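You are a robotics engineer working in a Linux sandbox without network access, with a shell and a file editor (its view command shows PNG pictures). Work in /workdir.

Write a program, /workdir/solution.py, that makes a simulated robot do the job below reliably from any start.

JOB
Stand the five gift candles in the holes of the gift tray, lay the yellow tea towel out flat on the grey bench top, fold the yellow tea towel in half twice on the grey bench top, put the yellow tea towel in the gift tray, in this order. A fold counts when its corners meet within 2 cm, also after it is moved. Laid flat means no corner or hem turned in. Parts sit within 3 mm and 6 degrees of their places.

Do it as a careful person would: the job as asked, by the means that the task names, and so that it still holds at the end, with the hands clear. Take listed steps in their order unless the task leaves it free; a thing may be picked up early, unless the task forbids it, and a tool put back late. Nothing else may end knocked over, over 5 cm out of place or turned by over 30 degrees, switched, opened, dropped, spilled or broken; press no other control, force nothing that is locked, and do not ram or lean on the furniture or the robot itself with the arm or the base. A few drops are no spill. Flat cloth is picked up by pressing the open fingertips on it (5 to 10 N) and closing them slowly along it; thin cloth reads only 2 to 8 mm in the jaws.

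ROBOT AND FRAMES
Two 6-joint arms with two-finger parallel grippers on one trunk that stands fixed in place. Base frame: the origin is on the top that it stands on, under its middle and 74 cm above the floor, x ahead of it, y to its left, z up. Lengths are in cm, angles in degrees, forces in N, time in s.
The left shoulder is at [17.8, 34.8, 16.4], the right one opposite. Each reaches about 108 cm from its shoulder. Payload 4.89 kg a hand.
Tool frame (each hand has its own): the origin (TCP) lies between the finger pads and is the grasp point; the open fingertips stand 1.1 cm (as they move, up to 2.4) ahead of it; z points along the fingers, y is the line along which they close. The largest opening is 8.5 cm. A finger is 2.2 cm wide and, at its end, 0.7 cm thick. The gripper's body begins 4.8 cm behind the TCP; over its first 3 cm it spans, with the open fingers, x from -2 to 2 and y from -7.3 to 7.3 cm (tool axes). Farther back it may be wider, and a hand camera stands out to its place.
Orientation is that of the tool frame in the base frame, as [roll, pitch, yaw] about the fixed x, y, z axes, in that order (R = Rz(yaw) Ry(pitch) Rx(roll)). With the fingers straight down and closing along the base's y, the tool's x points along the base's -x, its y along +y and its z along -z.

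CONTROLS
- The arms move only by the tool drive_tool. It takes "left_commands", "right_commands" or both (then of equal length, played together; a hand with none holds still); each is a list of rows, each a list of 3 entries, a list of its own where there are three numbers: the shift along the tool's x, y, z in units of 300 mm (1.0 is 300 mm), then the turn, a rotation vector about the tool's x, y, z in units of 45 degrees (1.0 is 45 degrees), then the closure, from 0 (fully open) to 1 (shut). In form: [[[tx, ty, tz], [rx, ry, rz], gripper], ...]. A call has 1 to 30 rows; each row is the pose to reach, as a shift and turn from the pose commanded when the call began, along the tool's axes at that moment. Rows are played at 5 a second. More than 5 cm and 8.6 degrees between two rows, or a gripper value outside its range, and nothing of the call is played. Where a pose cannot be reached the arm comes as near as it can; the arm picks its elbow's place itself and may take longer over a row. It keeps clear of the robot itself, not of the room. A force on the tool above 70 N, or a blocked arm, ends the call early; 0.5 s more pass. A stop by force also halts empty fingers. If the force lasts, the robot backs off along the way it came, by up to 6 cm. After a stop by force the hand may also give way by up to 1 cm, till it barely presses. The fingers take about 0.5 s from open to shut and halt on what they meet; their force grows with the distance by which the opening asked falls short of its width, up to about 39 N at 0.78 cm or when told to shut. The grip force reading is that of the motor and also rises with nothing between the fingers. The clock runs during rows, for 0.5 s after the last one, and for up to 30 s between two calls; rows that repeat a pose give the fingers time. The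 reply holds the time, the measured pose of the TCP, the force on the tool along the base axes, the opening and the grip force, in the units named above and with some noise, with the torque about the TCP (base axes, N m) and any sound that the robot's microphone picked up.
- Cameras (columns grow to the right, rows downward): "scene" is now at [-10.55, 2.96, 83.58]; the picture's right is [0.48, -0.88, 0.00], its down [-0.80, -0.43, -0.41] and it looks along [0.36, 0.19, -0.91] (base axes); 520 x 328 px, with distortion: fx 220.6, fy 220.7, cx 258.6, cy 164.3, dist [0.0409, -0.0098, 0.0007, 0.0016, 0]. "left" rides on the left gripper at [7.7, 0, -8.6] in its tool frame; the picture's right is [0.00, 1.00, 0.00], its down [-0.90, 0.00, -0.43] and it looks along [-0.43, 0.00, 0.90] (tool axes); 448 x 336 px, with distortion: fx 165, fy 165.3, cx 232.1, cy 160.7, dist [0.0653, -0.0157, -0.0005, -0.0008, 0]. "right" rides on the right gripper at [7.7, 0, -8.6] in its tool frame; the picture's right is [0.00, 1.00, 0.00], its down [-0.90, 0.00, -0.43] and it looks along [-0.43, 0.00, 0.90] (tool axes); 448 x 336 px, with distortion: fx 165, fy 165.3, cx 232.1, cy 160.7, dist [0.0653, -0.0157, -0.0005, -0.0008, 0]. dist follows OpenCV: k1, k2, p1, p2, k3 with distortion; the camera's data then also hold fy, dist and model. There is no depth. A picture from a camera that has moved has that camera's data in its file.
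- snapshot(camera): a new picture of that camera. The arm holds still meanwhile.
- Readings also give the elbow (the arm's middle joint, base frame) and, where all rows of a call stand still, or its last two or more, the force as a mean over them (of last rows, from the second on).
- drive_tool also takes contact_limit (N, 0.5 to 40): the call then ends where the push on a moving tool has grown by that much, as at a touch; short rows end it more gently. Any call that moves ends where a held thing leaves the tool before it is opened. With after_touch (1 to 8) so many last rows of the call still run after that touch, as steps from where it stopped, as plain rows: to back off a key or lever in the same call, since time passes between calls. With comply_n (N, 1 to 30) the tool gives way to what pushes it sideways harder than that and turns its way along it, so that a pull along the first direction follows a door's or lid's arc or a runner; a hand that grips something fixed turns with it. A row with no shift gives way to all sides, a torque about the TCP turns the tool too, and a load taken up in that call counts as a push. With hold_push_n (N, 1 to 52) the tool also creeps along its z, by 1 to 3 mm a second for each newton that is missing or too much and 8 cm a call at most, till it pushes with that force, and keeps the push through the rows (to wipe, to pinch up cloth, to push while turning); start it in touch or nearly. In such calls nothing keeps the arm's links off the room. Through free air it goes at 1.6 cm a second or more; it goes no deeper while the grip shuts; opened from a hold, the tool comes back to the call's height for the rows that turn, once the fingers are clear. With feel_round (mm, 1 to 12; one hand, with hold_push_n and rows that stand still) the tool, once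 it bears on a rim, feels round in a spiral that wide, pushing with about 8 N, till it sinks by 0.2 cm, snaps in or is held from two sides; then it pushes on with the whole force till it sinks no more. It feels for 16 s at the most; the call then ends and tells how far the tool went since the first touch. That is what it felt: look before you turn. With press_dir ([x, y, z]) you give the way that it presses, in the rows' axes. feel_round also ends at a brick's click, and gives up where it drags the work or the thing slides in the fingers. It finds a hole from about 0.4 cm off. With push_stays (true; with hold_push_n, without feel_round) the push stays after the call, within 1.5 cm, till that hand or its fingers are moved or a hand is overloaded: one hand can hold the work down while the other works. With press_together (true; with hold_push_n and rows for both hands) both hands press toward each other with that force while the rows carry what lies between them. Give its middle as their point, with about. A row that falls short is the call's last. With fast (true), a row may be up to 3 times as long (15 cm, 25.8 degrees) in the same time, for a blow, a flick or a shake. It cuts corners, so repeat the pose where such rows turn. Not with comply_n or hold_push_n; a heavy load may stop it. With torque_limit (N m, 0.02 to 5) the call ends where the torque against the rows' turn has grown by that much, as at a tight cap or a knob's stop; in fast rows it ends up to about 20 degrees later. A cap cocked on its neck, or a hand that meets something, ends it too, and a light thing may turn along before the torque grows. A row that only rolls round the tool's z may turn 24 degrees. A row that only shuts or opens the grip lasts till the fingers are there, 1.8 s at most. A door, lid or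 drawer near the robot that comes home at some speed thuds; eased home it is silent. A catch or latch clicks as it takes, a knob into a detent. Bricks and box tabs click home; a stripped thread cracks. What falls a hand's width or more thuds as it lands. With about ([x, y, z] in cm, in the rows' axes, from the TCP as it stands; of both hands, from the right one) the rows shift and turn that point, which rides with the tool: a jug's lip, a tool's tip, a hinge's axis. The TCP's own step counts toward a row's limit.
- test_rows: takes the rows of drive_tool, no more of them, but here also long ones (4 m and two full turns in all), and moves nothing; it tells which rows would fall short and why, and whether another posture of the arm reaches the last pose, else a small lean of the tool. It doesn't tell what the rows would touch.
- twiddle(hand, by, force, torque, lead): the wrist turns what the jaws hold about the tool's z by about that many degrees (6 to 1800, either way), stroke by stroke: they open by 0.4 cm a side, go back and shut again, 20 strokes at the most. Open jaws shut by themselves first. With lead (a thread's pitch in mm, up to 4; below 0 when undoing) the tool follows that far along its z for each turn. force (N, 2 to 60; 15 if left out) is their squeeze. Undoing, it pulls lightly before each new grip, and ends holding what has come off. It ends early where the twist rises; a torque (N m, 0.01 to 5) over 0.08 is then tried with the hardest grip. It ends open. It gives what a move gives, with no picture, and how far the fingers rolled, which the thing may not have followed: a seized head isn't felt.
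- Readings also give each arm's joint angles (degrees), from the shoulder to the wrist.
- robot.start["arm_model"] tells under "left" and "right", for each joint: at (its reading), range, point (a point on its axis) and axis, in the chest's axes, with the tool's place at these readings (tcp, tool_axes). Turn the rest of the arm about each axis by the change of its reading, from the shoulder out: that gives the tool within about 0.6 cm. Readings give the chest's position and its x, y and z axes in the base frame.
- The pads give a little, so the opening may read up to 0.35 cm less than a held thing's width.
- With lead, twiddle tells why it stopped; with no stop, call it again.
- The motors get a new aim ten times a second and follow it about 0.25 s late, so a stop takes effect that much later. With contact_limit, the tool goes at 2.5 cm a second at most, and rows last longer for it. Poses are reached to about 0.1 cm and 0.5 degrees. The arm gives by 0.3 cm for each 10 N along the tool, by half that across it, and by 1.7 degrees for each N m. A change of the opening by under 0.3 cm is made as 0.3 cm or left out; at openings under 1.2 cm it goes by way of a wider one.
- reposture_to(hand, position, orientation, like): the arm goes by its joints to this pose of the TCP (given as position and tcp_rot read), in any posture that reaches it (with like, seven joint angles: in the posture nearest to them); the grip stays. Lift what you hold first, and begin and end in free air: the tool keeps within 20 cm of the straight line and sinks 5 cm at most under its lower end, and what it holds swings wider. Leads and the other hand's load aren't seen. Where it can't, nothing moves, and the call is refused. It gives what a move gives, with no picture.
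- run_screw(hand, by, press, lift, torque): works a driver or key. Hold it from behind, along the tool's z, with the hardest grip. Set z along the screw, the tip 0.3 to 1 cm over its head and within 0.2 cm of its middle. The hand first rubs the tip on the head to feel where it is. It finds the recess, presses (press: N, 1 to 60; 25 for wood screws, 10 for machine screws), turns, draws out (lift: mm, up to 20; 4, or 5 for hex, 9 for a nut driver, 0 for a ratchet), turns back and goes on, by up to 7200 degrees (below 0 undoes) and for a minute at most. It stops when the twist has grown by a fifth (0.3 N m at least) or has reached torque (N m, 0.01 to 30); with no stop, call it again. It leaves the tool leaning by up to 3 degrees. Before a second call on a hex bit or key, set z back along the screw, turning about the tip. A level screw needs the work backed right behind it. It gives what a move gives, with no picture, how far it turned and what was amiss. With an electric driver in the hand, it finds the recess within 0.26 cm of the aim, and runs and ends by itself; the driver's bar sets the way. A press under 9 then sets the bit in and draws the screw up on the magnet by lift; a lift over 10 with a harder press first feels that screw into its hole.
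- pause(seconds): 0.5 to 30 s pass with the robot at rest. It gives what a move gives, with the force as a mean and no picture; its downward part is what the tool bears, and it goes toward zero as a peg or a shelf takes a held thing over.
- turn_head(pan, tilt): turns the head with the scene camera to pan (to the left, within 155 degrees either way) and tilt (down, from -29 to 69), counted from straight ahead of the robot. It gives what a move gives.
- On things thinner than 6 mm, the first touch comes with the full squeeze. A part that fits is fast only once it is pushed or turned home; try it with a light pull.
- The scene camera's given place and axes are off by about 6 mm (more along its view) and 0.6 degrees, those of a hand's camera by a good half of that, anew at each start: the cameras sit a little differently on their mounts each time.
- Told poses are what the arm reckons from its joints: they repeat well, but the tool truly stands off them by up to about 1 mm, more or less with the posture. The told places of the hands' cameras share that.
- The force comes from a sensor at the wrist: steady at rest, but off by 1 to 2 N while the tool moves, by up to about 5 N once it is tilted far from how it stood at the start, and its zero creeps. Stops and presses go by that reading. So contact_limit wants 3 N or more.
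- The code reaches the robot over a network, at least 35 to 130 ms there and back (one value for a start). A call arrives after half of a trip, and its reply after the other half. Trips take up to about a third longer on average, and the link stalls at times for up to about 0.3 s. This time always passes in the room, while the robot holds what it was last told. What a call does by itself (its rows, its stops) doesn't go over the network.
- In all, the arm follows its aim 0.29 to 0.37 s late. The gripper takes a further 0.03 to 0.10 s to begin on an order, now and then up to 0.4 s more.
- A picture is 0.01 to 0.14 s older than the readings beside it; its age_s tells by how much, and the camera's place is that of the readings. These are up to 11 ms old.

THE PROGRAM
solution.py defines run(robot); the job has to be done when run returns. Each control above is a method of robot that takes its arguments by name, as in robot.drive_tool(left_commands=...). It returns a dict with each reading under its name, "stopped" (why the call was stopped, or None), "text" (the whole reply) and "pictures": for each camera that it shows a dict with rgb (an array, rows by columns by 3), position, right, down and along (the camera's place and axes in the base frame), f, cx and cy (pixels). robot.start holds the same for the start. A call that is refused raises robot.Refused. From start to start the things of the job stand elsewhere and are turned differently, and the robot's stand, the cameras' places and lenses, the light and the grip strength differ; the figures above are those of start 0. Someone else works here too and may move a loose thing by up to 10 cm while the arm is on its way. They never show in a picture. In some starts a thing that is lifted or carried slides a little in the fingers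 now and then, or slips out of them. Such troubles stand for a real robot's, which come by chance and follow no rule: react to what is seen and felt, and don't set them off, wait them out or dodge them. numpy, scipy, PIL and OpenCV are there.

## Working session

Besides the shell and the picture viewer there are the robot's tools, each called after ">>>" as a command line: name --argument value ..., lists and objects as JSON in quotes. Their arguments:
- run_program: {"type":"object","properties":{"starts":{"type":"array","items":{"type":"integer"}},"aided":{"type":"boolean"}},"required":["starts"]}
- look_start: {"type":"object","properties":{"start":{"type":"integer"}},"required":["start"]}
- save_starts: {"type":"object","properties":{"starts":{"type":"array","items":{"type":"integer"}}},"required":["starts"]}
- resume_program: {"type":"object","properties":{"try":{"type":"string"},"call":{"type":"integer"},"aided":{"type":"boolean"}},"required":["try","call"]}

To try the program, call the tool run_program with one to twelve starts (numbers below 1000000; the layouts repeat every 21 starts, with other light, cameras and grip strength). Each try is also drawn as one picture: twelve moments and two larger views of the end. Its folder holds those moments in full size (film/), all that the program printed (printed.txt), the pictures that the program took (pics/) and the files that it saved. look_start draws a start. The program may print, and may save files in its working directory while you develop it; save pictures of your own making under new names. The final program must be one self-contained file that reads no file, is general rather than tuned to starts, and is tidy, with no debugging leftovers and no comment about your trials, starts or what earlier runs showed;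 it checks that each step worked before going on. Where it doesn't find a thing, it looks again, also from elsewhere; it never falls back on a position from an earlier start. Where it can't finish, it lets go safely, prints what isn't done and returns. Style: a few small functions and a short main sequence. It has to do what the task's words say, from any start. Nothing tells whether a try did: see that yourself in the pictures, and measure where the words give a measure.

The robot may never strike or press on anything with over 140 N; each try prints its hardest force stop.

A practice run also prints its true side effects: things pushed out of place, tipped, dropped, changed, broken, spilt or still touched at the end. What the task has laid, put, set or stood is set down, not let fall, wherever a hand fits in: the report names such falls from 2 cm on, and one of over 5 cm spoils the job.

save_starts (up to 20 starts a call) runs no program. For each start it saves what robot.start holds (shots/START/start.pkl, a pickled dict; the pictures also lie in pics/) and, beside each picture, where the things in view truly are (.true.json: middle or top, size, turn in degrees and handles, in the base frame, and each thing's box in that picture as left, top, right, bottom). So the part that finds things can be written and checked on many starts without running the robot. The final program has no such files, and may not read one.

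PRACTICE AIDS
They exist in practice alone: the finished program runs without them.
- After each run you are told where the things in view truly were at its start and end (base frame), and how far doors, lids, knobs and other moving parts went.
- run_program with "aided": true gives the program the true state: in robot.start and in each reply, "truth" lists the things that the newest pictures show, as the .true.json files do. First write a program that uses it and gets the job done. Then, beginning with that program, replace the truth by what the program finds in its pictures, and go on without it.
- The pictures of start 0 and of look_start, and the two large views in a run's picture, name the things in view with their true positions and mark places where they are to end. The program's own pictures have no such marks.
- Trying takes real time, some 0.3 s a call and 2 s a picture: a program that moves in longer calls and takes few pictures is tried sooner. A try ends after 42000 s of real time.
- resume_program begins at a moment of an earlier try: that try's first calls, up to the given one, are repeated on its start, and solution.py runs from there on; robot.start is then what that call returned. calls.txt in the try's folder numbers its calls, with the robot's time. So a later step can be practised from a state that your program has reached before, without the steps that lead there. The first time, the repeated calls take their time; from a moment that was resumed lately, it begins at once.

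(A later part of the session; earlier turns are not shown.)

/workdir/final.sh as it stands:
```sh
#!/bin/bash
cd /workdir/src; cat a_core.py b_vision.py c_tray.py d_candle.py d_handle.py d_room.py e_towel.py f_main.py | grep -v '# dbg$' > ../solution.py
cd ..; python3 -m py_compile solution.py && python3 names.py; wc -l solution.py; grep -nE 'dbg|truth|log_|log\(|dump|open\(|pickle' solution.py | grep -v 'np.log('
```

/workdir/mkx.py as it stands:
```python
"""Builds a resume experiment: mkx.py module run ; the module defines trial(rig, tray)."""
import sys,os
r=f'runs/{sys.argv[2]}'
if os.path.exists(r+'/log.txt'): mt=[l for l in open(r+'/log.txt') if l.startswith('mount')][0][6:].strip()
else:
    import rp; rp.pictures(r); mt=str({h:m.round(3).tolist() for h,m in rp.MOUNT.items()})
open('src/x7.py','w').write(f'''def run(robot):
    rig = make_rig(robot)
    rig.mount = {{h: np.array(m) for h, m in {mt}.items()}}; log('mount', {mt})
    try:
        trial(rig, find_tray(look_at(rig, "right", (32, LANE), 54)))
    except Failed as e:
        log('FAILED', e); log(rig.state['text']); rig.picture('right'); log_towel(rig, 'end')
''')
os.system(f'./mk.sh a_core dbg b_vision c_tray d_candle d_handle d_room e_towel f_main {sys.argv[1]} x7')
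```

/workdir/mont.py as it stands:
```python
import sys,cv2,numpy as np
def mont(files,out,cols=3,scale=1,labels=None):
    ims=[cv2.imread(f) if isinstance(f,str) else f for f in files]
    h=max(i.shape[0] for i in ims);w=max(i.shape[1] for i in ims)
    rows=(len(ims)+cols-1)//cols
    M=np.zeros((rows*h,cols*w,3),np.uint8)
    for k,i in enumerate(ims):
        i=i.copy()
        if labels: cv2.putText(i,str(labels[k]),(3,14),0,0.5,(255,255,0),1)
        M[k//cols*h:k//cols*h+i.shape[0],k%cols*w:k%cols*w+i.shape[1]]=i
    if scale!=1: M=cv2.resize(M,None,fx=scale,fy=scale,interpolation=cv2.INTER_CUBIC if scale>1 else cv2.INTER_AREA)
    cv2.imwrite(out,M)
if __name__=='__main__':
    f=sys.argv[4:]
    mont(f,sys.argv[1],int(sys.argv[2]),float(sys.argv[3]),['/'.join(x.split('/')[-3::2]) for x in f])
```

```bash
cd /workdir; cat src/dbg.py; cat src/a_core.py; SOL=bak/final_077.py python3 mkx.py y3 077_start307; tail -15 solution.py
```

```text
import pickle, time
T0 = time.time()
def log(*a):
    with np.printoptions(precision=2, suppress=True, linewidth=200):
        print(*a, file=open('log.txt', 'a'))
def check_path(rig, paths, points):
    for k, hand in enumerate(paths):
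        m = [rig.margin(hand, p) for p in points[1::2, k]]
        if min(m) < 0: log('   !! margin', hand, round(min(m), 1), points[1::2, k][int(np.argmin(m))])
def log_move(rig, paths):
    s = rig.state
    for h in paths:
        log(f"   . {rig.robot.n} t={s['time']} {h}", rig.pose(h), 'F', s[h + '_wrist_force'], 'w', s[h + '_width'], s[h + '_grip_force'])
    for line in s['text'].split('\n'):
        if not line.startswith(('time', 'left_', 'right_', 'chest', 'head', 'left joints', 'right joints', 'stops so', 'hardest', 'the hardest')) and 'hardest' not in line:
            log('   !' if 'as much as was asked' in line else '   !!', line[:50] if 'as much as was asked' in line else line)
def truth(rig, name):
    return [t for t in (getattr(rig, 'truth', None) or []) if t['name'] == name and 'centre' in t]
def log_towel(rig, tag):
    t = truth(rig, 'yellow tea towel')
    log('#', tag, 'call', rig.robot.n, 't', rig.state['time'], 'real', round(time.time() - T0), *([t[0]['own_corners'], t[0]['lies_open'], t[0]['top_z']] if t else []))
NDUMP = [0]
def dump(name, rgb):
    cv2.imwrite(f'd{NDUMP[0]:03d}_{name}.png', np.ascontiguousarray(np.clip(rgb, 0, 255).astype(np.uint8)[:, :, ::-1])); NDUMP[0] += 1
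def show_towel(rig, towel, tag, *marks):
    log_towel(rig, tag)
    v = towel.view; im = v.rgb.copy()
    cv2.polylines(im, [np.round(v.cells(towel.outline)).astype(np.int32)], True, (0, 0, 255), 1)
    for p in marks:
        cv2.drawMarker(im, tuple(np.round(v.cells(np.array(p))).astype(int).tolist()), (255, 0, 0), 0, 7)
    for t in truth(rig, 'yellow tea towel'):
        for c in t['own_corners']:
            cv2.circle(im, tuple(np.round(v.cells(np.array(c))).astype(int).tolist()), 3, (0, 255, 0), 1)
    log('  area', round(towel.area), *marks)
    dump(tag, im[360:40:-1, 440:90:-1])
class Counted:
    def __init__(self, robot): self.r, self.n, self.start, self.Refused = robot, 0, robot.start, robot.Refused
    def __getattr__(self, name):
        def call(**k):
            self.n += 1
            return getattr(self.r, name)(**k)
        return call
def make_rig(robot):
    robot = Counted(robot)
    if 'arm_model' not in robot.start:
        robot.start = dict(robot.start, arm_model={'left': {'point': [[6, 42, 0]]}, 'right': {'point': [[6, -42, 0]]}})
    rig = Rig(robot); rig.truth = robot.start.get('truth')
    for h in HANDS:
        if rig.width(h) < 1.2: rig.opening[h] = 0
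    return rig
def log_candle(rig, tag, *cs):
    T = truth(rig, 'gift candle'); out = []
    for c in cs:
        if T:
            t = min(T, key=lambda t: norm(t['centre'] - c.middle)); out += [(c.middle - t['centre']) @ tool_axes(rig.pose('left')), f"{c.tilt:.0f}:{t['tilt']} s{c.score:.2f}"]
        else: out += [c.middle, f"{c.tilt:.0f} s{c.score:.2f}"]
    if out: log(' ', tag, rig.robot.n, *out)
def keep(rig, pictures, **k):
    ps = [{a: b for a, b in p.items() if a != 'layers'} for p in (pictures if isinstance(pictures, list) else [pictures])]
    pickle.dump(dict(pictures=ps, truth=rig.truth, pose=rig.pose('left'), n=rig.robot.n, **k), open('keep.pkl', 'ab'))
FITS, WICK, GOAL, HEM = [], [], [], []
OFFSETS = []
def test_offset():
    o = OFFSETS.pop(0) if OFFSETS else (0, 0)
    if any(o): log('  OFFSET', o)
    return o
def log_fold(rig):
    for t in truth(rig, 'yellow tea towel'):
        c = np.array(t['own_corners']); d = np.sort([norm(a - b) for a, b in itertools.combinations(c, 2)])
        log('STAGE fold', rig.robot.n, d[d < 12].round(1), t['top_z'], t['centre'])
def log_depth(rig):
    for t in truth(rig, 'yellow tea towel'):
        c = np.array(t['own_corners'])
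        log('depth', *[((c - tip) @ tool_axes(rig.pose(h))[:, 2])[norm(c - tip, axis=1) < 6].round(1) * -1 for h, tip in zip(HANDS, fingertips(rig))])
"""Stands five candles in the gift tray, then spreads and folds the tea towel and lays it in the tray.

Lengths are in cm, angles in degrees. A hand's pose is [x, y, z, lean_x, lean_y, yaw]: the fingers
point down and are turned by yaw, then the wrist is tipped toward (lean_x, lean_y).
"""
import contextlib
import itertools

import cv2
import numpy as np
from numpy.linalg import norm
from scipy import ndimage, optimize
from scipy.spatial.transform import Rotation

HANDS = ("left", "right")
SIDE = {"left": 1, "right": -1}
UP = np.array([0.0, 0.0, 1.0])
BENCH_FRONT, BACK_WALL, LEFT_WALL = 55.0, -23.6, 83.0
FULL_OPENING = 8.5


class Failed(Exception):
    """A step did not work."""


# ---------------------------------------------------------------- geometry

def heading(angle):
    return np.array([np.cos(np.radians(angle)), np.sin(np.radians(angle))])


def bearing(vector):
    return np.degrees(np.arctan2(vector[1], vector[0]))


def wrap(angle, period=360.0):
    return (angle + period / 2) % period - period / 2


def unit(vector):
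    return vector / np.maximum(norm(vector, axis=-1, keepdims=True), 1e-9)


def pose_at(xy, z, yaw=0.0, lean=(0.0, 0.0)):
    return np.array([xy[0], xy[1], z, lean[0], lean[1], yaw], float)


def shifted(pose, shift):
    return pose + np.r_[shift, np.zeros(6 - len(shift))]


def at_height(pose, z):
    return shifted(pose, UP * (z - pose[2]))


def tool_axes(pose):
    lean = Rotation.from_rotvec([-pose[4], pose[3], 0], degrees=True)
    return (lean * Rotation.from_euler("z", pose[5], degrees=True)).as_matrix() * [-1, 1, -1]


def pose_from(position, axes, near_yaw=0.0):
    back = -axes[:, 2]
    pose = pose_at(position, position[2], 0, unit(back[:2]) * bearing([back[2], norm(back[:2])]))
    turned = tool_axes(pose).T @ axes[:, 0]
    pose[5] = near_yaw + wrap(-bearing(turned) - near_yaw)
    return pose


def segment_distance(points, a, b):
    along = np.clip((points - a) @ (b - a) / ((b - a) @ (b - a)), 0, 1)
    return norm(points - a - along[..., None] * (b - a), axis=-1)


# ---------------------------------------------------------------- the robot

def rows_from(start, poses, openings):
    axes = tool_axes(start)
    return [[(axes.T @ (pose - start)[:3] / 30).tolist(),
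             (Rotation.from_matrix(axes.T @ tool_axes(pose)).as_rotvec(degrees=True) / 45).tolist(),
             float(np.clip(1 - opening / FULL_OPENING, 0, 1))] for pose, opening in zip(poses, openings)]


class Rig:
    """The robot, driven by poses in the base frame."""

    def __init__(self, robot):
        self.robot, self.state = robot, robot.start
        self.yaw = dict.fromkeys(HANDS, 0.0)
        self.opening = {hand: min(self.width(hand), FULL_OPENING) for hand in HANDS}
        self.mount = {camera: np.zeros(6) for camera in HANDS}
        self.base = {hand: np.add(robot.start["arm_model"][hand]["point"][0], robot.start["chest position"])
                     for hand in HANDS}

    def pose(self, hand):
        axes = Rotation.from_euler("xyz", self.state[hand + "_tcp_rot"], degrees=True).as_matrix()
        return pose_from(self.state[hand + "_position"], axes, self.yaw[hand])

    def width(self, hand):
        return self.state[hand + "_width"]

    def holds(self, hand):
        return self.opening[hand] == 0 and self.width(hand) > 0.08

    def picture(self, hand):
        reply = self.robot.snapshot(camera=hand)
        self.truth = reply.get("truth")  # dbg
        return remounted(dict(reply["pictures"][hand], hand=hand), self.mount[hand])

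    def margin(self, hand, pose):
        """How far the arm is from its limits, from itself, the head's post and the walls."""
        mirror = np.array([1, -1 if hand == "left" else 1, 1])
        base, tcp = self.base[hand] * mirror, pose[:3] * mirror
        x, y, z = tool_axes(pose).T * mirror
        wrist = tcp - 24.2 * z
        radius = norm((wrist - base)[:2])
        if radius < 15:
            return radius - 35
        out = np.r_[heading(bearing(wrist - base) - np.degrees(np.arcsin(13.4 / radius))), 0]
        side = np.array([-out[1], out[0], 0])
        link = unit(np.cross(z, side))
        forearm_end = wrist - 10 * link - 12.7 * side
        ahead, above = (forearm_end - base) @ out, (forearm_end - base)[2]
        reach = np.hypot(ahead, above)
        if not 13 < reach < 80:
            return min(reach - 13, 80 - reach) - 1
        shoulder = np.arctan2(ahead, above) - np.arccos((42.5 ** 2 + reach ** 2 - 39.2 ** 2) / (85 * reach))
        elbow = base + 42.5 * (np.sin(shoulder) * out + np.cos(shoulder) * UP)
        turned = bearing(out) - mirror[1] * pose[5]
        roll = turned + wrap(bearing([-link @ x, np.cross(-link, x) @ z]) - turned)
        spread = np.outer((-1, 1), y) * (self.opening[hand] or self.width(hand)) / 2
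        parts = np.array([forearm_end, wrist - 10 * link, wrist, tcp - 12 * z, tcp - 6 * z + 4 * y, tcp - 6 * z - 4 * y,
                          *(tcp + spread), tcp + z, tcp + 7.7 * x - 9.6 * z])
        radii = np.array([7.5, 6.8, 5.5, 5, 5.3, 5.3, 3.6, 3.6, 3 if self.opening[hand] else 3 + self.width(hand), 3.7])
        bodies = [(base * [1, 1, 0], base, 7.3), (base, base + 14 * side, 7.1),
                  (base + 13.8 * side, elbow + 13.8 * side, 7.2), (0 * UP, 2 * UP, 5.2), (0 * UP, 85 * UP, 3.5)]
        gaps = [np.min(segment_distance(parts, a, b) - radii) - size for a, b, size in bodies]
        walls = [min(elbow[0], (elbow + 19.5 * side)[0]) - 7.5 - BACK_WALL,
                 LEFT_WALL - 7 - max((np.array([forearm_end, wrist, parts[-1]]) * mirror)[:, 1])]
        limits = [80 - reach, reach - 13, radius - 19.8, (170 - abs(roll)) / 5, (0.96 - abs(z @ side)) * 50]
        return min(gaps + walls + limits)

    def apart(self, left, right):
        """The least distance between the arms at these poses, as seen from above."""
        lines = []
        for hand, pose in zip(HANDS, (left, right)):
            joints = [pose[:2], pose[:2] - 24.2 * tool_axes(pose)[:2, 2], self.base[hand][:2] - (0, 12 * SIDE[hand])]
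            lines.append(np.linspace(joints[:2], joints[1:], 20).reshape(-1, 2))
        return norm(lines[0][:, None] - lines[1], axis=-1).min()

    def stance(self, hand, pose, ways=range(0, 360, 20)):
        """The pose, tipped as little as gives the arm room, toward one of the bearings in `ways`."""
        for lean in (0, 10, 20, 30, 40, 50):
            options = [shifted(pose, np.r_[0, 0, 0, lean * heading(way)]) for way in (ways if lean else [0])]
            best = max(options, key=lambda option: self.margin(hand, option))
            if self.margin(hand, best) > 0.5:
                return best
        raise Failed(f"the {hand} hand can't reach {pose[:3].round()}")

    def route(self, hands, a, b, depth=3):
        """Poses of the hands that lead from a to b, by a detour where an arm would lack room."""
        between = np.linspace(a, b, 17)
        room = np.array([[self.margin(hand, pose) for hand, pose in zip(hands, poses)] for poses in between])
        lack = (np.minimum(room[[0, -1]].min(0) - 0.5, 0) - room).max(1)
        if depth == 0 or lack.max() <= 0:
            return [b]
        away = 8 * (len(hands) == 1 and min(a[0, 2], b[0, 2]) > 12)
        via = np.array([self.stance(hand, shifted(pose, away * unit((pose[:3] - self.base[hand])[:2])))
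                        for hand, pose in zip(hands, between[lack.argmax()])])
        return self.route(hands, a, via, depth - 1) + self.route(hands, via, b, depth - 1)

    def move(self, paths, opening=None, step=4.0, least=1, settle=0, **options):
        """Drives hands through their poses together, `step` cm a row. True if a move that feels its way was stopped."""
        hands = list(paths)
        points = [np.array([self.pose(hand) for hand in hands])]
        opened_by = 0
        for goal in np.stack([np.atleast_2d(path) for path in paths.values()], 1):
            for corner in self.route(hands, points[-1], goal):
                way = corner - points[-1]
                turn = norm(way[:, 3:5], axis=1) + abs(way[:, 5])
                count = max(least, norm(way[:, :3], axis=1).max() / step, turn.max() / 8)
                points.extend(np.linspace(points[-1], corner, int(np.ceil(count)) + 1)[1:])
            opened_by = opened_by or len(points) - 1
        points = np.array(points + points[-1:] * settle)
        check_path(self, paths, points)  # dbg
        openings = [np.interp(range(len(points)), [0, opened_by], [now, now if opening is None else opening])
                    for now in map(self.opening.get, hands)]
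        for first in range(1, len(points), 30):
            commands, part = {}, slice(first, first + 30)
            for k, hand in enumerate(hands):
                commands[hand + "_commands"] = rows_from(points[first - 1, k], points[part, k], openings[k][part])
                self.yaw[hand], self.opening[hand] = points[part, k, 5].mean(), openings[k][part][-1]
            try:
                self.state = self.robot.drive_tool(**commands, **options)
            except self.robot.Refused as refusal:
                raise Failed(str(refusal)) from refusal
            log_move(self, paths)  # dbg
            short = max(norm((self.pose(hand) - goal)[:3]) for hand, goal in zip(hands, points[part][-1]))
            if "left the tool" in self.state["text"] and all(map(self.opening.get, hands)):
                ends = dict(zip(hands, points[-1]))     # open fingers have only brushed something
                return self.move(ends, opening, step, 1, settle, **options)
            if self.state["stopped"] and options:
                return True
            if self.state["stopped"] or "out of reach" in self.state["text"] and short > 1:
                raise Failed(self.state["stopped"] or "a pose is out of reach")
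        return False

    def grip(self, hands, opening):
        self.move({hand: self.pose(hand) for hand in hands}, opening)


def finger_reach(opening):
    """How far the fingertips stand ahead of the TCP."""
    return 2.4 - 1.3 * (opening / FULL_OPENING) ** 2.6


def travel(rig, goals, opening=None):
    """Takes hands to their goals by a way that is clear of the things on the bench."""
    rig.move({hand: [rig.stance(hand, at_height(pose, max(pose[2], 13))) for pose in (rig.pose(hand), goal)] + [goal]
              for hand, goal in goals.items()}, opening, settle=1)


def park(rig, *hands):
    travel(rig, {hand: pose_at((46, 26 if hand == "left" else -52), 22) for hand in hands})


def let_go(rig, *hands):
    """Lowers what the hands hold until it bears, opens them and draws them back."""
    for hand in hands:
        with contextlib.suppress(Failed):
            rig.move({hand: rig.pose(hand)}, settle=3)
            if rig.holds(hand):
                rig.move({hand: at_height(rig.pose(hand), 2)}, step=0.5, contact_limit=5)
        with contextlib.suppress(Failed):
            rig.grip([hand], rig.opening[hand] or min(rig.width(hand) + 2.4, FULL_OPENING))
            rig.move({hand: backed_off(rig.pose(hand))}, step=1.5)


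def look_at(rig, hand, xy, height, yaw=0.0):
    """A picture straight down from this height, with xy in the part that the fingers leave free."""
    pose = pose_at(np.add(xy[:2], (3.3 + height / 3) * heading(yaw)), height - 11, yaw, 25 * heading(yaw))
    travel(rig, {hand: rig.stance(hand, pose)}, FULL_OPENING if rig.opening[hand] else 0)
    return rig.picture(hand)
            print("Not done: a candle seems no longer to stand in its hole.")
    except (Failed, robot.Refused) as trouble:
        let_go(rig, *HANDS)
        print(f"Not done: {'; '.join(to_do) or 'the last check'}. Reason: {trouble}")
        log("FAILED", trouble)  # dbg
def trial(rig, tray):
    log('tray', tray.middle, tray.yaw)
    put_in_tray(rig, tray); check_packed(rig, 1.1)
def run(robot):
    rig = make_rig(robot)
    rig.mount = {h: np.array(m) for h, m in {'left': [0.167, -0.209, -0.34, 0.225, 0.333, 0.288], 'right': [-0.211, 0.714, -0.733, 0.021, 0.047, 0.062]}.items()}; log('mount', {'left': [0.167, -0.209, -0.34, 0.225, 0.333, 0.288], 'right': [-0.211, 0.714, -0.733, 0.021, 0.047, 0.062]})
    try:
        trial(rig, find_tray(look_at(rig, "right", (32, LANE), 54)))
    except Failed as e:
        log('FAILED', e); log(rig.state['text']); rig.picture('right'); log_towel(rig, 'end')
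```

>>> resume_program --try "077_start307" --call 356 --aided true

```text
start 307: the program ran to its end; ended at 964 s after 35 calls; force stops 0; side effects: none; picture: runs/078_start307/film.png
truly, at the start (base frame, cm): gift tray middle [33.1, 18.2, 1.5], turned 107.0 degrees; gift candle middle [50.0, 41.5, 3.5], turned -55.0 degrees; gift candle middle [41.6, 52.8, 1.9], turned 1.0 degrees; gift candle middle [35.5, 44.2, 3.5], turned 90.0 degrees; gift candle middle [28.7, 44.2, 3.5], turned 90.0 degrees; yellow tea towel middle [35.2, -13.9, 1.9], its own corners [[23.8, -19.1, 0.1], [30.4, -12.2, 0.1], [30.7, -6.3, 0.1], [53.3, -19.6, 0.1]], 26% lying open; grey bench top top [15.7, -10.4, 0.0], turned -90.0 degrees; gift tray top [34.0, 15.4, 0.5], turned 107.0 degrees; candle board middle [35.5, 44.2, 0.5], turned 90.0 degrees; tealight pack middle [49.2, -46.8, 1.0], turned 93.0 degrees; birthday candle pack middle [41.4, -46.8, 0.9], turned 93.0 degrees
truly, at the end (base frame, cm): gift tray middle [36.1, 20.0, 1.5], turned 90.0 degrees; gift candle middle [42.2, 31.5, 3.1], turned -156.0 degrees; gift candle middle [29.8, 31.5, 3.1], turned -37.0 degrees; gift candle middle [48.4, 31.5, 3.1], turned 45.0 degrees; gift candle middle [36.0, 31.5, 3.1], turned 2.0 degrees; gift candle middle [23.6, 31.5, 3.1], turned -10.0 degrees; yellow tea towel middle [36.6, 18.3, 1.0], its own corners [[23.7, 9.4, 0.6], [24.3, 9.1, 0.7], [24.5, 9.4, 1.0], [40.4, 24.2, 0.6]], 26% lying open; grey bench top top [15.7, -10.4, 0.0], turned -90.0 degrees; gift tray top [36.1, 17.1, 0.5], turned 90.0 degrees; tealight pack middle [49.2, -46.8, 1.0], turned 93.0 degrees; birthday candle pack middle [41.4, -46.8, 0.9], turned 93.0 degrees;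 green mailer right inner wall middle [39.5, -58.6, 0.2], turned to 0.0 degrees (shut 90.0, open 0.0); green mailer right wall top middle [39.5, -62.1, 0.2], turned to 0.0 degrees (shut 90.0, open 0.0); matchbox middle [33.8, -46.8, 0.8], turned 93.0 degrees; green mailer right front ear middle [48.6, -66.7, 0.2], turned to -0.0 degrees (shut 90.0, open 0.0); green mailer right outer wall middle [39.5, -65.7, 0.2], turned to -0.0 degrees (shut 90.0, open 0.0)
truly, parts that move: green mailer right inner wall turns from 90 (shut) to 0 (open) degrees: 0 at the start, 0 to 0 on the way, 0 at the end; green mailer right wall top turns from 90 (shut) to 0 (open) degrees: 0 at the start, 0 to 0 on the way, 0 at the end; green mailer right front ear turns from 90 (shut) to 0 (open) degrees: -0 at the start, -0 to -0 on the way, -0 at the end; green mailer right outer wall turns from 90 (shut) to 0 (open) degrees: -0 at the start, -0 to -0 on the way, -0 at the end; green mailer front wall turns from 90 (shut) to 0 (open) degrees: 0 at the start, 0 to 0 on the way, 0 at the end; green mailer right lid wing turns from 90 (shut) to 0 (open) degrees: 0 at the start, 0 to 0 on the way, 0 at the end
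```

```bash
cd /workdir; ./final.sh; grep -v '^   \. ' runs/078_start307/log.txt; ls runs/078_start307 runs/078_start307/pics
```

```text
undefined set()
unused set()
1353 solution.py
mount {'left': [0.167, -0.209, -0.34, 0.225, 0.333, 0.288], 'right': [-0.211, 0.714, -0.733, 0.021, 0.047, 0.062]}
  contrast 0.75
tray [36.27 19.97] 89.92
  contrast 0.73
# survey call 5 t 894.1 real 1201 [[50.7, -26.5, 0.5], [51.5, -25.9, 0.4], [51.5, -25.7, 0.7], [50.0, -26.2, 0.2]] 0.27 1.8
  area 447 [52.48 -1.84] [ 51.68 -26.49] [34.71 -0.74] [ 33.91 -25.96]
  contrast 0.74
# survey call 14 t 916.0 real 1258 [[56.5, -26.6, 0.4], [57.3, -26.0, 0.4], [57.2, -25.7, 0.9], [55.8, -26.3, 0.2]] 0.25 1.8
  area 442 [57.39 -1.79] [ 57.41 -26.39] [39.79 -1.6 ] [ 39.81 -26.61]
# low call 17 t 926.2 real 1268 [[56.5, -26.6, 0.7], [57.2, -26.0, 1.2], [57.1, -25.7, 1.4], [55.8, -26.3, 0.3]] 0.25 1.9
# shut call 20 t 931.6 real 1289 [[56.3, -26.4, 1.8], [57.0, -25.8, 2.3], [56.9, -25.6, 2.4], [55.7, -26.0, 0.9]] 0.25 2.5
widths [0.43, 0.37]
# carry call 23 t 939.1 real 1330 [[33.6, -6.1, 24.2], [34.2, -5.8, 24.8], [34.4, -5.6, 24.9], [46.9, 5.4, 4.5]] 0.08 24.9
depth [] [0.8 1.4 1.5]
# carry call 26 t 949.1 real 1389 [[23.7, 10.7, 3.1], [24.5, 10.5, 3.7], [24.8, 10.5, 3.9], [40.4, 24.2, 0.6]] 0.25 3.9
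depth [] [0.7 1.4 1.6]
# slip_out call 28 t 950.7 real 1397 [[24.0, 10.9, 3.5], [24.8, 10.9, 4.1], [25.0, 11.0, 4.3], [40.4, 24.2, 0.6]] 0.25 4.3
# slip_out call 30 t 952.4 real 1404 [[23.7, 9.4, 0.6], [24.3, 9.1, 0.7], [24.5, 9.4, 1.0], [40.4, 24.2, 0.6]] 0.26 2.9
# slip_out call 32 t 954.6 real 1406 [[23.7, 9.4, 0.6], [24.3, 9.1, 0.7], [24.5, 9.4, 1.0], [40.4, 24.2, 0.6]] 0.26 2.9
  contrast 0.68
STAGE fold 35 [0.5 0.7 0.9] 2.9 [36.6, 18.3, 1.0]
excess [-0.82  0.2 ] [ -8.03 -12.67] [ 8.37 12.13]
runs/078_start307:
calls.txt
d000_survey.png
d001_survey.png
d002_tray_survey.png
film
film.png
log.txt
pics
printed.txt
solution.py

runs/078_start307/pics:
406_right.json
406_right.png
408_right.json
408_right.png
411_right.json
411_right.png
421_right.json
421_right.png
424_right.json
424_right.png
427_right.json
427_right.png
430_right.json
430_right.png
433_right.json
433_right.png
435_right.json
435_right.png
437_right.json
437_right.png
439_right.json
439_right.png
443_left.json
443_left.png
```

```bash
cd /workdir; cat bias.py; cat m77.py | head -40; python3 bias.py m59.py m67.py m68.py; python3 bias.py m77.py
```

```text
import numpy as np,itertools,re,sys
D={}
for f in sys.argv[1:]:
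    src=open(f).read(); ns={}
    exec(src[:src.index(']])}')+4],ns); D.update({(f,k):v for k,v in ns['D'].items()})
rows=[]
for k,((x,y,a),cs,co) in D.items():
    co=np.array(co); ahead=(a+45)%180-45   # direction of the carry
    u=np.array([np.cos(np.radians(ahead)),np.sin(np.radians(ahead))]); v=np.array([u[1],-u[0]])
    if (co.mean(0)[:2]-(x,y))@u<0: u=-u
    if (co.mean(0)[:2]-(x,y))@v<0: v=-v
    o=np.argsort(co[:,2],kind='stable'); c=co[o]
    rel=np.c_[(c[:,:2]-c[:3,:2].mean(0))@u,(c[:,:2]-c[:3,:2].mean(0))@v,c[:,2]]
    sp=max(np.linalg.norm(p-q) for p,q in itertools.combinations(co,2))
    rows.append(rel); print(k[1],round(sp,2),o,' | '.join('%5.1f %5.1f %4.1f'%tuple(r) for r in rel))
print(np.mean(rows,0).round(2)); print(np.std(rows,0).round(2))
R=np.array(rows)
def spreads(R): return np.linalg.norm(R[:,:,None]-R[:,None],axis=-1).max((1,2))
for name,w in (('pair',[0,0,1,1]),('top',[0,0,0,1])):
    for d in (0,.2,.3,.4,.5,.6,.8,1):
        Q=R.copy(); Q[:,:,0]+=d*np.array(w); s=np.sort(spreads(Q))[::-1]; print(name,d,s[:9].round(2),s.mean().round(2))
import numpy as np,itertools
D={296:((30.8,19.2,-105),[(27.8,8.0),(33.8,6.4),(21.9,9.5),(39.9,4.8),(15.9,11.1)],[[17.7,17.7,0.6],[17.9,17.2,0.7],[17.9,17.5,0.8],[33.0,24.5,1.6]]),
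297:((29.7,10.5,60),[(40.9,17.5),(30.0,23.6),(46.2,14.4),(35.5,20.6),(24.6,26.7)],[[13.7,6.8,0.7],[13.8,6.7,0.9],[14.4,7.3,1.2],[13.9,6.6,0.6]]),
298:((29.8,16.3,108),[(20.5,25.4),(38.2,31.1),(32.3,29.1),(26.4,27.3),(14.5,23.6)],[[21.2,2.3,0.8],[21.5,2.5,0.9],[21.2,2.8,1.1],[20.9,3.0,0.7]]),
299:((33.6,17.2,-178),[(22.6,4.4),(22.1,16.7),(22.4,10.5),(21.6,29.1),(21.8,22.9)],[[45.2,5.5,1.2],[45.2,6.1,0.7],[45.0,5.4,0.6],[44.7,5.3,1.2]]),
300:((37.4,15.6,95),[(30.2,26.7),(42.6,27.6),(36.4,27.2),(48.7,28.3),(24.0,26.1)],[[26.3,3.4,0.8],[26.0,3.7,0.7],[25.8,4.1,0.6],[26.5,4.0,1.3]]),
301:((30.9,15.1,129),[(28.7,28.1),(33.5,31.9),(23.8,24.1),(18.9,20.3),(14.1,16.5)],[[27.9,-1.0,0.8],[28.5,-0.8,0.9],[28.2,-0.6,1.0],[27.6,-0.6,0.6]]),
302:((32.6,16.4,13),[(43.7,18.9),(45.2,12.9),(46.6,6.8),(42.4,25.0),(41.0,31.1)],[[40.6,5.6,1.0],[40.5,5.6,0.8],[40.3,6.0,0.6],[39.8,5.8,1.5]]),
303:((33.4,17.8,13),[(46.0,14.3),(44.7,20.4),(41.8,32.5),(43.2,26.4),(47.4,8.4)],[[41.1,6.8,0.8],[41.1,7.2,0.9],[40.4,6.7,1.0],[41.0,6.9,0.6]]),
304:((26.7,16.3,12),[(36.7,24.7),(38.0,18.7),(40.5,6.5),(39.2,12.6),(35.4,30.8)],[[33.4,4.9,0.6],[33.4,5.4,1.1],[33.4,5.4,1.3],[32.8,4.8,0.6]]),
305:((35.3,17.6,10),[(45.6,25.7),(47.7,13.4),(46.7,19.6),(44.5,31.8),(48.9,7.4)],[[41.9,6.1,1.0],[43.1,7.7,0.6],[43.3,7.1,0.8],[43.0,6.4,1.1]]),
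306:((31.1,16.7,109),[(33.2,29.6),(27.4,27.6),(39.1,31.7),(21.4,25.6),(15.6,23.6)],[[23.3,2.3,0.6],[23.4,2.8,1.1],[23.2,2.4,0.9],[23.2,2.2,0.8]]),
307:((33.2,18.2,106.5),[(35.9,31.0),(24.0,27.6),(41.8,32.7),(29.9,29.2),(18.0,25.8)],[[24.1,4.8,0.6],[24.8,4.5,0.7],[25.0,4.9,1.0],[36.2,22.6,0.9]])}
for k,((x,y,a),cs,co) in D.items():
    best=9
    for da in np.linspace(-.5,.5,11):
        t=np.radians(a+da);R=np.array([[np.cos(t),-np.sin(t)],[np.sin(t),np.cos(t)]])
        H=np.array([[11.5,6.2*i] for i in range(-2,3)])@R.T+(x,y)
        best=min(best,np.linalg.norm(H[:,None]-np.array(cs),axis=2).min(1).max())
    print(k,'candle off',round(best,2),'spread',round(max(np.linalg.norm(np.subtract(p,q)) for p,q in itertools.combinations(co,2)),2))
200 0.81 [3 0 1 2]  -0.2   0.2  0.6 |   0.3  -0.4  0.7 |  -0.1   0.2  0.9 |  -0.2   0.0  1.1
201 1.08 [0 2 3 1]  -0.3   0.2  0.6 |   0.1   0.1  1.0 |   0.3  -0.3  1.0 |  -0.0  -0.6  1.2
202 0.78 [3 0 1 2]  -0.3   0.1  0.7 |   0.2   0.3  0.9 |   0.1  -0.4  1.0 |  -0.3  -0.3  1.2
203 0.75 [0 3 2 1]  -0.1   0.3  0.7 |   0.1  -0.1  0.8 |   0.1  -0.2  1.0 |  -0.5  -0.1  1.2
204 0.98 [3 0 1 2]   0.1   0.3  0.6 |   0.2   0.1  0.8 |  -0.3  -0.3  0.9 |  -0.6  -0.2  1.1
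205 1.12 [0 3 2 1]  -0.1   0.2  0.6 |  -0.1   0.2  0.8 |   0.2  -0.3  0.9 |  -0.8  -0.5  1.1
206 1.75 [0 3 1 2]   0.3  -0.6  1.2 |  -0.4   0.8  1.4 |   0.1  -0.3  1.6 |  -0.4   0.9  1.8
207 0.91 [0 2 3 1]  -0.1   0.3  0.6 |  -0.1  -0.1  0.9 |   0.2  -0.2  0.9 |  -0.4  -0.4  1.1
208 0.81 [0 3 2 1]  -0.4   0.1  0.6 |   0.2   0.0  0.8 |   0.2  -0.1  0.9 |  -0.2  -0.3  1.3
209 1.69 [0 3 1 2]   0.1   0.3  0.6 |   0.2  -0.4  0.6 |  -0.4   0.1  0.9 |  -1.3   0.2  1.1
210 0.64 [3 0 1 2]  -0.2   0.2  0.6 |   0.3   0.0  0.7 |  -0.1  -0.3  0.9 |  -0.2  -0.1  1.1
211 1.75 [3 0 1 2]   0.1  -0.5  0.6 |   0.1   0.4  0.9 |  -0.2   0.2  1.1 |  -1.3   0.4  1.2
212 1.42 [3 0 1 2]  -0.0   0.0  0.6 |   0.1   0.0  0.7 |  -0.0  -0.1  0.9 |  -0.9   0.3  1.7
220 2.2 [3 0 2 1]   0.6  -0.1  0.6 |   0.0   0.2  0.7 |  -0.6  -0.2  0.9 |   1.1  -1.6  1.0
254 1.71 [0 3 2 1]  -0.4   0.2  0.6 |   0.2  -0.2  0.9 |   0.2   0.0  1.0 |  -0.2  -0.8  2.0
255 0.66 [3 0 1 2]  -0.2   0.2  0.6 |   0.2   0.1  0.7 |  -0.1  -0.2  1.1 |  -0.1  -0.1  1.2
256 0.73 [3 0 1 2]  -0.0   0.1  0.6 |   0.1   0.2  0.8 |  -0.1  -0.3  0.9 |  -0.6   0.1  1.0
257 0.99 [0 3 2 1]  -0.1  -0.0  0.6 |   0.0   0.1  0.8 |   0.0  -0.1  0.9 |  -0.8  -0.4  1.1
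258 0.95 [1 2 3 0]   0.1   0.0  0.6 |   0.1   0.1  0.8 |  -0.1  -0.1  0.9 |  -0.7   0.0  1.1
259 1.12 [3 0 1 2]  -0.4   0.2  0.6 |   0.3   0.2  0.7 |   0.1  -0.5  0.9 |  -0.3  -0.6  1.1
260 1.62 [0 3 2 1]  -0.3  -0.0  0.8 |   0.1   0.1  1.0 |   0.1  -0.0  1.2 |  -1.4   0.4  1.3
261 1.27 [3 0 1 2]   0.0  -0.1  0.6 |  -0.0   0.2  0.7 |  -0.0  -0.2  0.9 |  -1.1   0.3  1.1
262 0.68 [3 0 1 2]  -0.1  -0.0  0.6 |   0.1   0.2  0.8 |  -0.0  -0.1  0.9 |  -0.5  -0.0  1.1
263 1.06 [1 2 0 3]   0.2  -0.2  0.9 |  -0.2   0.1  0.9 |  -0.0   0.1  1.3 |  -0.5  -0.3  1.7
264 1.03 [1 2 3 0]   0.2  -0.1  0.6 |   0.2  -0.1  0.8 |  -0.3   0.2  1.1 |  -0.6  -0.0  1.3
265 1.18 [3 0 1 2]   0.1   0.1  0.7 |   0.0   0.3  0.9 |  -0.1  -0.4  1.0 |  -0.9  -0.0  1.3
266 1.96 [1 2 0 3]  -0.1   0.3  0.6 |   0.2  -0.8  0.6 |  -0.1   0.5  0.8 |  -1.4  -0.4  1.7
267 1.3 [3 0 1 2]   0.2  -0.1  0.6 |   0.0   0.2  0.7 |  -0.2  -0.1  0.9 |  -1.0   0.3  1.1
268 0.87 [0 3 2 1]  -0.2   0.3  0.6 |   0.1  -0.1  0.7 |   0.1  -0.2  0.9 |  -0.2  -0.4  1.1
269 2.22 [2 1 0 3]   0.2  -0.2  0.6 |   0.1   0.3  0.7 |  -0.3  -0.1  0.9 |  -1.7  -0.0  1.8
270 2.0 [1 2 3 0]   0.2  -0.6  0.6 |   0.2   0.2  0.7 |  -0.4   0.3  1.6 |  -1.2   0.1  1.9
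271 1.08 [2 1 3 0]   0.3  -0.1  0.8 |   0.3   0.0  1.0 |  -0.6   0.1  1.4 |   0.2  -0.2  1.5
272 1.36 [3 0 1 2]   0.1   0.1  0.6 |  -0.0   0.1  0.8 |  -0.0  -0.2  1.0 |  -1.0   0.1  1.4
273 0.87 [3 0 1 2]   0.1  -0.2  0.6 |  -0.1   0.1  0.7 |  -0.0   0.0  0.9 |  -0.6  -0.2  1.1
274 1.17 [1 2 0 3]   0.4  -0.5  1.0 |  -0.2   0.3  1.1 |  -0.2   0.2  1.3 |  -0.4   0.3  1.5
[[-0.01  0.02  0.66]
 [ 0.09  0.07  0.81]
 [-0.08 -0.09  1.02]
 [-0.6  -0.12  1.3 ]]
[[0.24 0.25 0.13]
 [0.16 0.26 0.15]
 [0.22 0.21 0.2 ]
 [0.52 0.43 0.28]]
pair 0 [2.22 2.2  2.   1.96 1.75 1.75 1.71 1.69 1.62] 1.22
pair 0.2 [2.24 2.06 1.87 1.81 1.74 1.69 1.62 1.59 1.52] 1.14
pair 0.3 [2.3  1.98 1.81 1.8  1.76 1.66 1.62 1.52 1.44] 1.13
pair 0.4 [2.36 1.9  1.8  1.79 1.75 1.64 1.62 1.45 1.36] 1.13
pair 0.5 [2.42 1.83 1.82 1.8  1.69 1.63 1.62 1.39 1.31] 1.14
pair 0.6 [2.49 1.86 1.8  1.75 1.64 1.62 1.62 1.39 1.38] 1.16
pair 0.8 [2.62 1.95 1.8  1.74 1.62 1.61 1.56 1.56 1.56] 1.24
pair 1 [2.77 2.06 1.89 1.8  1.74 1.74 1.69 1.62 1.61] 1.34
top 0 [2.22 2.2  2.   1.96 1.75 1.75 1.71 1.69 1.62] 1.22
top 0.2 [2.36 2.06 1.87 1.81 1.74 1.69 1.59 1.52 1.43] 1.13
top 0.3 [2.44 1.98 1.81 1.76 1.73 1.66 1.52 1.44 1.33] 1.1
top 0.4 [2.52 1.9  1.79 1.75 1.66 1.64 1.45 1.36 1.25] 1.09
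top 0.5 [2.6  1.83 1.82 1.69 1.63 1.59 1.39 1.34 1.31] 1.08
top 0.6 [2.69 1.86 1.75 1.64 1.62 1.52 1.44 1.37 1.33] 1.08
top 0.8 [2.86 1.95 1.64 1.63 1.61 1.56 1.51 1.41 1.4 ] 1.1
top 1 [3.03 2.06 1.83 1.66 1.65 1.56 1.49 1.49 1.43] 1.15
296 16.8 [0 1 2 3]  -0.2   0.2  0.6 |   0.2  -0.1  0.7 |  -0.0  -0.1  0.8 | -10.7 -12.8  1.6
297 1.05 [3 0 1 2]   0.0  -0.1  0.6 |  -0.0   0.1  0.7 |   0.0   0.0  0.9 |  -0.8  -0.2  1.2
298 0.81 [3 0 1 2]  -0.5   0.2  0.7 |   0.3   0.1  0.8 |   0.2  -0.3  0.9 |  -0.2  -0.1  1.1
299 1.07 [2 1 0 3]  -0.1   0.3  0.6 |   0.1  -0.4  0.7 |   0.1   0.2  1.2 |  -0.4   0.4  1.2
300 0.99 [2 1 0 3]  -0.4   0.2  0.6 |   0.0   0.0  0.7 |   0.4  -0.2  0.8 |  -0.2  -0.5  1.3
301 0.97 [3 0 1 2]  -0.4   0.2  0.6 |   0.1   0.2  0.8 |   0.3  -0.4  0.9 |  -0.0  -0.3  1.0
302 1.05 [2 1 0 3]  -0.1  -0.3  0.6 |   0.0   0.1  0.8 |   0.1   0.2  1.0 |  -0.6  -0.2  1.5
303 0.87 [3 0 1 2]  -0.1   0.0  0.6 |  -0.0   0.2  0.8 |   0.1  -0.2  0.9 |  -0.7   0.1  1.0
304 1.1 [0 3 1 2]   0.2   0.2  0.6 |  -0.4   0.1  0.6 |   0.3  -0.3  1.1 |   0.3  -0.3  1.3
305 2.04 [1 2 0 3]   0.5  -0.7  0.6 |   0.5  -0.0  0.8 |  -1.0   0.7  1.0 |   0.1   0.6  1.1
306 0.71 [0 3 2 1]   0.0  -0.1  0.6 |   0.1   0.1  0.8 |  -0.1  -0.0  0.9 |  -0.4  -0.3  1.1
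307 21.53 [0 1 3 2]   4.4   5.7  0.6 |   4.9   5.2  0.7 |  -9.2 -10.9  0.9 |   4.5   4.9  1.0
[[ 0.27  0.48  0.61]
 [ 0.48  0.46  0.74]
 [-0.75 -0.95  0.94]
 [-0.77 -0.73  1.2 ]]
[[1.26 1.61 0.03]
 [1.34 1.43 0.06]
 [2.58 3.02 0.11]
 [3.3  3.9  0.19]]
pair 0 [21.53 16.8   2.04  1.1   1.07  1.05  1.05  0.99  0.97] 4.08
pair 0.2 [21.4  16.67  1.9   1.24  1.13  1.06  0.98  0.98  0.96] 4.06
pair 0.3 [21.34 16.66  1.84  1.31  1.21  1.15  1.07  0.96  0.96] 4.07
pair 0.4 [21.27 16.66  1.78  1.39  1.3   1.24  1.16  0.96  0.94] 4.09
pair 0.5 [21.21 16.66  1.72  1.47  1.38  1.33  1.25  0.96  0.93] 4.1
pair 0.6 [21.15 16.66  1.66  1.56  1.47  1.42  1.34  1.01  1.01] 4.14
pair 0.8 [21.03 16.66  1.73  1.65  1.61  1.57  1.53  1.17  1.17] 4.23
pair 1 [20.95 16.66  1.91  1.84  1.81  1.72  1.52  1.35  1.35] 4.36
top 0 [21.53 16.8   2.04  1.1   1.07  1.05  1.05  0.99  0.97] 4.08
top 0.2 [21.53 16.67  2.04  1.24  1.05  0.98  0.97  0.96  0.89] 4.04
top 0.3 [21.53 16.6   2.04  1.31  1.08  0.97  0.96  0.93  0.82] 4.02
top 0.4 [21.53 16.54  2.04  1.39  1.13  0.99  0.94  0.91  0.82] 4.01
top 0.5 [21.53 16.47  2.04  1.47  1.18  1.07  0.93  0.91  0.9 ] 4.02
top 0.6 [21.53 16.41  2.04  1.56  1.24  1.15  0.99  0.93  0.91] 4.04
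top 0.8 [21.53 16.29  2.04  1.73  1.37  1.33  1.18  0.97  0.94] 4.09
top 1 [21.62 16.16  2.14  1.91  1.52  1.51  1.36  1.04  1.02] 4.19
```

```bash
cd /workdir; cat qs.py; cat rp.py; cat stg.py; ls runs | tail -40
```

```text
import sys,glob,numpy as np
from rp import *
from multiprocessing import Pool
def one(r):
    ps=[p for p in pictures(r) if is_survey(p)][-9:]; T=[]
    for p in ps:
        t=S.Towel(p,S.find_tray(p)); T.append((p,t,*kind(t)))
    i=max(k for k,x in enumerate(T) if x[2]==1 and x[3]<3)
    j=min(k for k,x in enumerate(T) if k>i and x[2]==3)
    p,t,kd,m,c=T[j]
    return f"{r[5:]} flat {T[i-2][0]['call']} half {T[i][0]['call']} quarter {p['call']} {m:.2f} {details(t,*c)}"
if __name__=='__main__':
    for t in Pool(2).map(one,sorted(sum((glob.glob('runs/'+a) for a in sys.argv[1:]),[]))): print(t)
"""rp.py run [first last]: replays the towel surveys of an unaided run -> v/a.png"""
import sys,glob,json,cv2,numpy as np
import importlib.util
from mont import mont
def load_solution(path='solution.py'):
    spec=importlib.util.spec_from_file_location('S',path); S=importlib.util.module_from_spec(spec); spec.loader.exec_module(S); return S
import os
S=load_solution(os.environ.get('SOL','bak/final_059.py'))
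MOUNT={}
def pictures(r):
    calls=[l.split() for l in open(r+'/calls.txt') if 'snapshot' in l]
    fs=sorted((f for f in glob.glob(r+'/pics/*.png') if '/000_' not in f),key=lambda f:int(f.split('/')[-1].split('_')[0]))
    out=[]
    for c,f in zip(calls,fs):
        j=json.load(open(f[:-3]+'json')); j=j.get('camera',j) if isinstance(j.get('camera'),dict) else j
        p={k:(np.array(v) if isinstance(v,list) else v) for k,v in j.items()}
        p.update(rgb=cv2.imread(f)[:,:,::-1].copy(),hand=f.split('_')[-1][:-4],call=int(c[0]),t=float(c[1]),file=f); out.append(p)
    tray=S.find_tray(out[0]); tray,mount=S.fit_holes(tray,out[:7],range(5),mounts=2)
    MOUNT.update(mount)
    return [S.remounted(p,mount[p['hand']]) for p in out]
def is_survey(p): return p['hand']=='right' and abs(p['position'][2]-54)<4 and abs(p['position'][1]-S.LANE)<4
def details(t,L,W):
    n=np.linalg.norm
    sides=[*(n(t.far-t.near,axis=1)-L),*(n(np.diff([t.far,t.near],axis=1),axis=2)[:,0]-W)]
    blunt=[n(t.outline-c,axis=1).min() for c in (*t.far,*t.near)]
    return np.round(sides,1),np.round(blunt,1),round((t.area-L*W)/(L+W),2)
def draw(t,outline=True):
    v=t.view; im=v.rgb.copy()
    if outline: cv2.polylines(im,[np.round(v.cells(t.outline)).astype(np.int32)],True,(0,0,255),1)
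    return np.ascontiguousarray(im[370:50:-1,420:130:-1,::-1].clip(0,255).astype(np.uint8))
def kind(t):
    c=[(S.TOWEL_LENGTH,S.TOWEL_WIDTH),(S.TOWEL_LENGTH/2,S.TOWEL_WIDTH),(S.TOWEL_WIDTH,S.TOWEL_LENGTH/2),(S.TOWEL_WIDTH/2,S.TOWEL_LENGTH/2)]
    m=[t.misfit(*x) for x in c]; k=int(np.argmin(m)); return k,m[k],c[k]
if __name__=='__main__':
    r=glob.glob('runs/'+sys.argv[1])[0]; a,b=map(int,sys.argv[2:4]) if len(sys.argv)>3 else (0,9999)
    ims=[];ls=[]
    for p in pictures(r):
        if is_survey(p) and a<=p['call']<=b:
            try: t=S.Towel(p,S.find_tray(p))
            except S.Failed as e: print(p['call'],e); continue
            k,m,c=kind(t)
            print(p['call'],p['t'],'area',round(t.area),'kind',k,round(m,2),*(details(t,*c) if m<3 else []),'far',t.far.round(1).tolist())
            ims.append(draw(t)); ls.append(f"{p['call']} k{k} {m:.1f}")
    mont(ims,'v/a.png',int(sys.argv[4]) if len(sys.argv)>4 else 7,float(sys.argv[5]) if len(sys.argv)>5 else 0.7,ls)
import re,sys,glob,numpy as np,ast
for r in sorted(sum((glob.glob('runs/'+g) for g in sys.argv[1:]),[])):
    L=open(r+'/log.txt').read().split('\n')
    i=max([k for k,l in enumerate(L) if l.startswith('STAGE flat')] or [0])
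    out=[];stage=0;last=None
    prev=[l for l in L[:i] if l.startswith('# survey')]
    P=lambda l:np.array(ast.literal_eval(l[l.index('[['):l.index(']]')+2]))
    flat=P(prev[-1]) if prev else None
    if flat is None: continue
    FL=np.argmax(flat[:,0]+flat[:,1]);NL=np.argmax(-flat[:,0]+flat[:,1]);FR=np.argmax(flat[:,0]-flat[:,1]);NR=np.argmax(-flat[:,0]-flat[:,1])
    print(r,'flat z FL,FR',flat[FL,2],flat[FR,2])
    for l in L[i:]:
        if l.startswith('#') and '[[' in l:
            c=P(l); tag=l.split()[1]
            if tag in('survey','shut','slip_out'):
                d=c[FL]-c[NL]; e=c[NL]-c[NR]; f=c[FR]-c[NR]
                s='%s(%.1f %.1f %.1f)'%(tag[:2],*d) if np.linalg.norm(d)<6 else None
                if s and np.linalg.norm(e)<6: s+='[%.1f %.1f %.1f]'%tuple(e)
                if s and (not out or out[-1]!=s): out.append(s)
        if l.startswith('STAGE fold'): out.append('\n   ')
    print('   ',' '.join(out))
067_start256
067_start257
067_start258
067_start259
067_start260
067_start261
067_start262
067_start263
068_start264
068_start265
068_start266
068_start267
068_start268
068_start269
068_start270
068_start271
068_start272
068_start273
068_start274
069_start269
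070_start269
071_start269
072_start269
073_start269
074_start269
075_start269
076_start269
077_start296
077_start297
077_start298
077_start299
077_start300
077_start301
077_start302
077_start303
077_start304
077_start305
077_start306
077_start307
078_start307
```

```bash
cd /workdir; SOL=bak/final_077.py python3 rp.py 077_start305 350 470 4 1.3; cat runs/077_start305/printed.txt
```

```text
355 892.1 area 1701 kind 0 0.57 [ 0.1  0.5 -0.1  0.1] [0.6 0.3 0.4 0.3] 0.12 far [[55.4, 1.8], [55.2, -32.4]]
364 911.7 area 1703 kind 0 0.57 [0.1 0.5 0.3 0.3] [0.6 0.4 0.3 0.3] 0.15 far [[57.4, 1.6], [57.2, -33.0]]
386 969.6 area 856 kind 1 0.85 [-0.4  0.   0.4  0.9] [0.7 0.3 0.3 0.2] 0.17 far [[45.4, 3.3], [47.7, -31.3]]
396 1002.8 area 860 kind 2 1.07 [ 1.1  0.3 -0.2 -0. ] [0.4 0.4 0.4 0.2] 0.24 far [[54.0, -0.6], [54.0, -25.0]]
405 1023.4 area 862 kind 2 0.91 [ 0.9  0.3 -0.  -0. ] [0.4 0.3 0.4 0.3] 0.29 far [[57.4, -0.4], [57.4, -25.0]]
426 1074.6 area 451 kind 3 0.72 [0.7 0.3 0.6 0.4] [0.7 0.6 0.3 0.6] 0.67 far [[51.8, -2.2], [52.6, -27.4]]
429 1078.2 area 450 kind 3 0.72 [0.7 0.1 0.6 0.6] [0.7 0.4 0.4 0.6] 0.66 far [[51.8, -2.2], [52.4, -27.4]]
438 1099.1 area 453 kind 3 0.73 [0.7 0.3 0.6 0.5] [0.7 0.4 0.4 0.6] 0.72 far [[57.7, -2.1], [57.5, -27.3]]
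```

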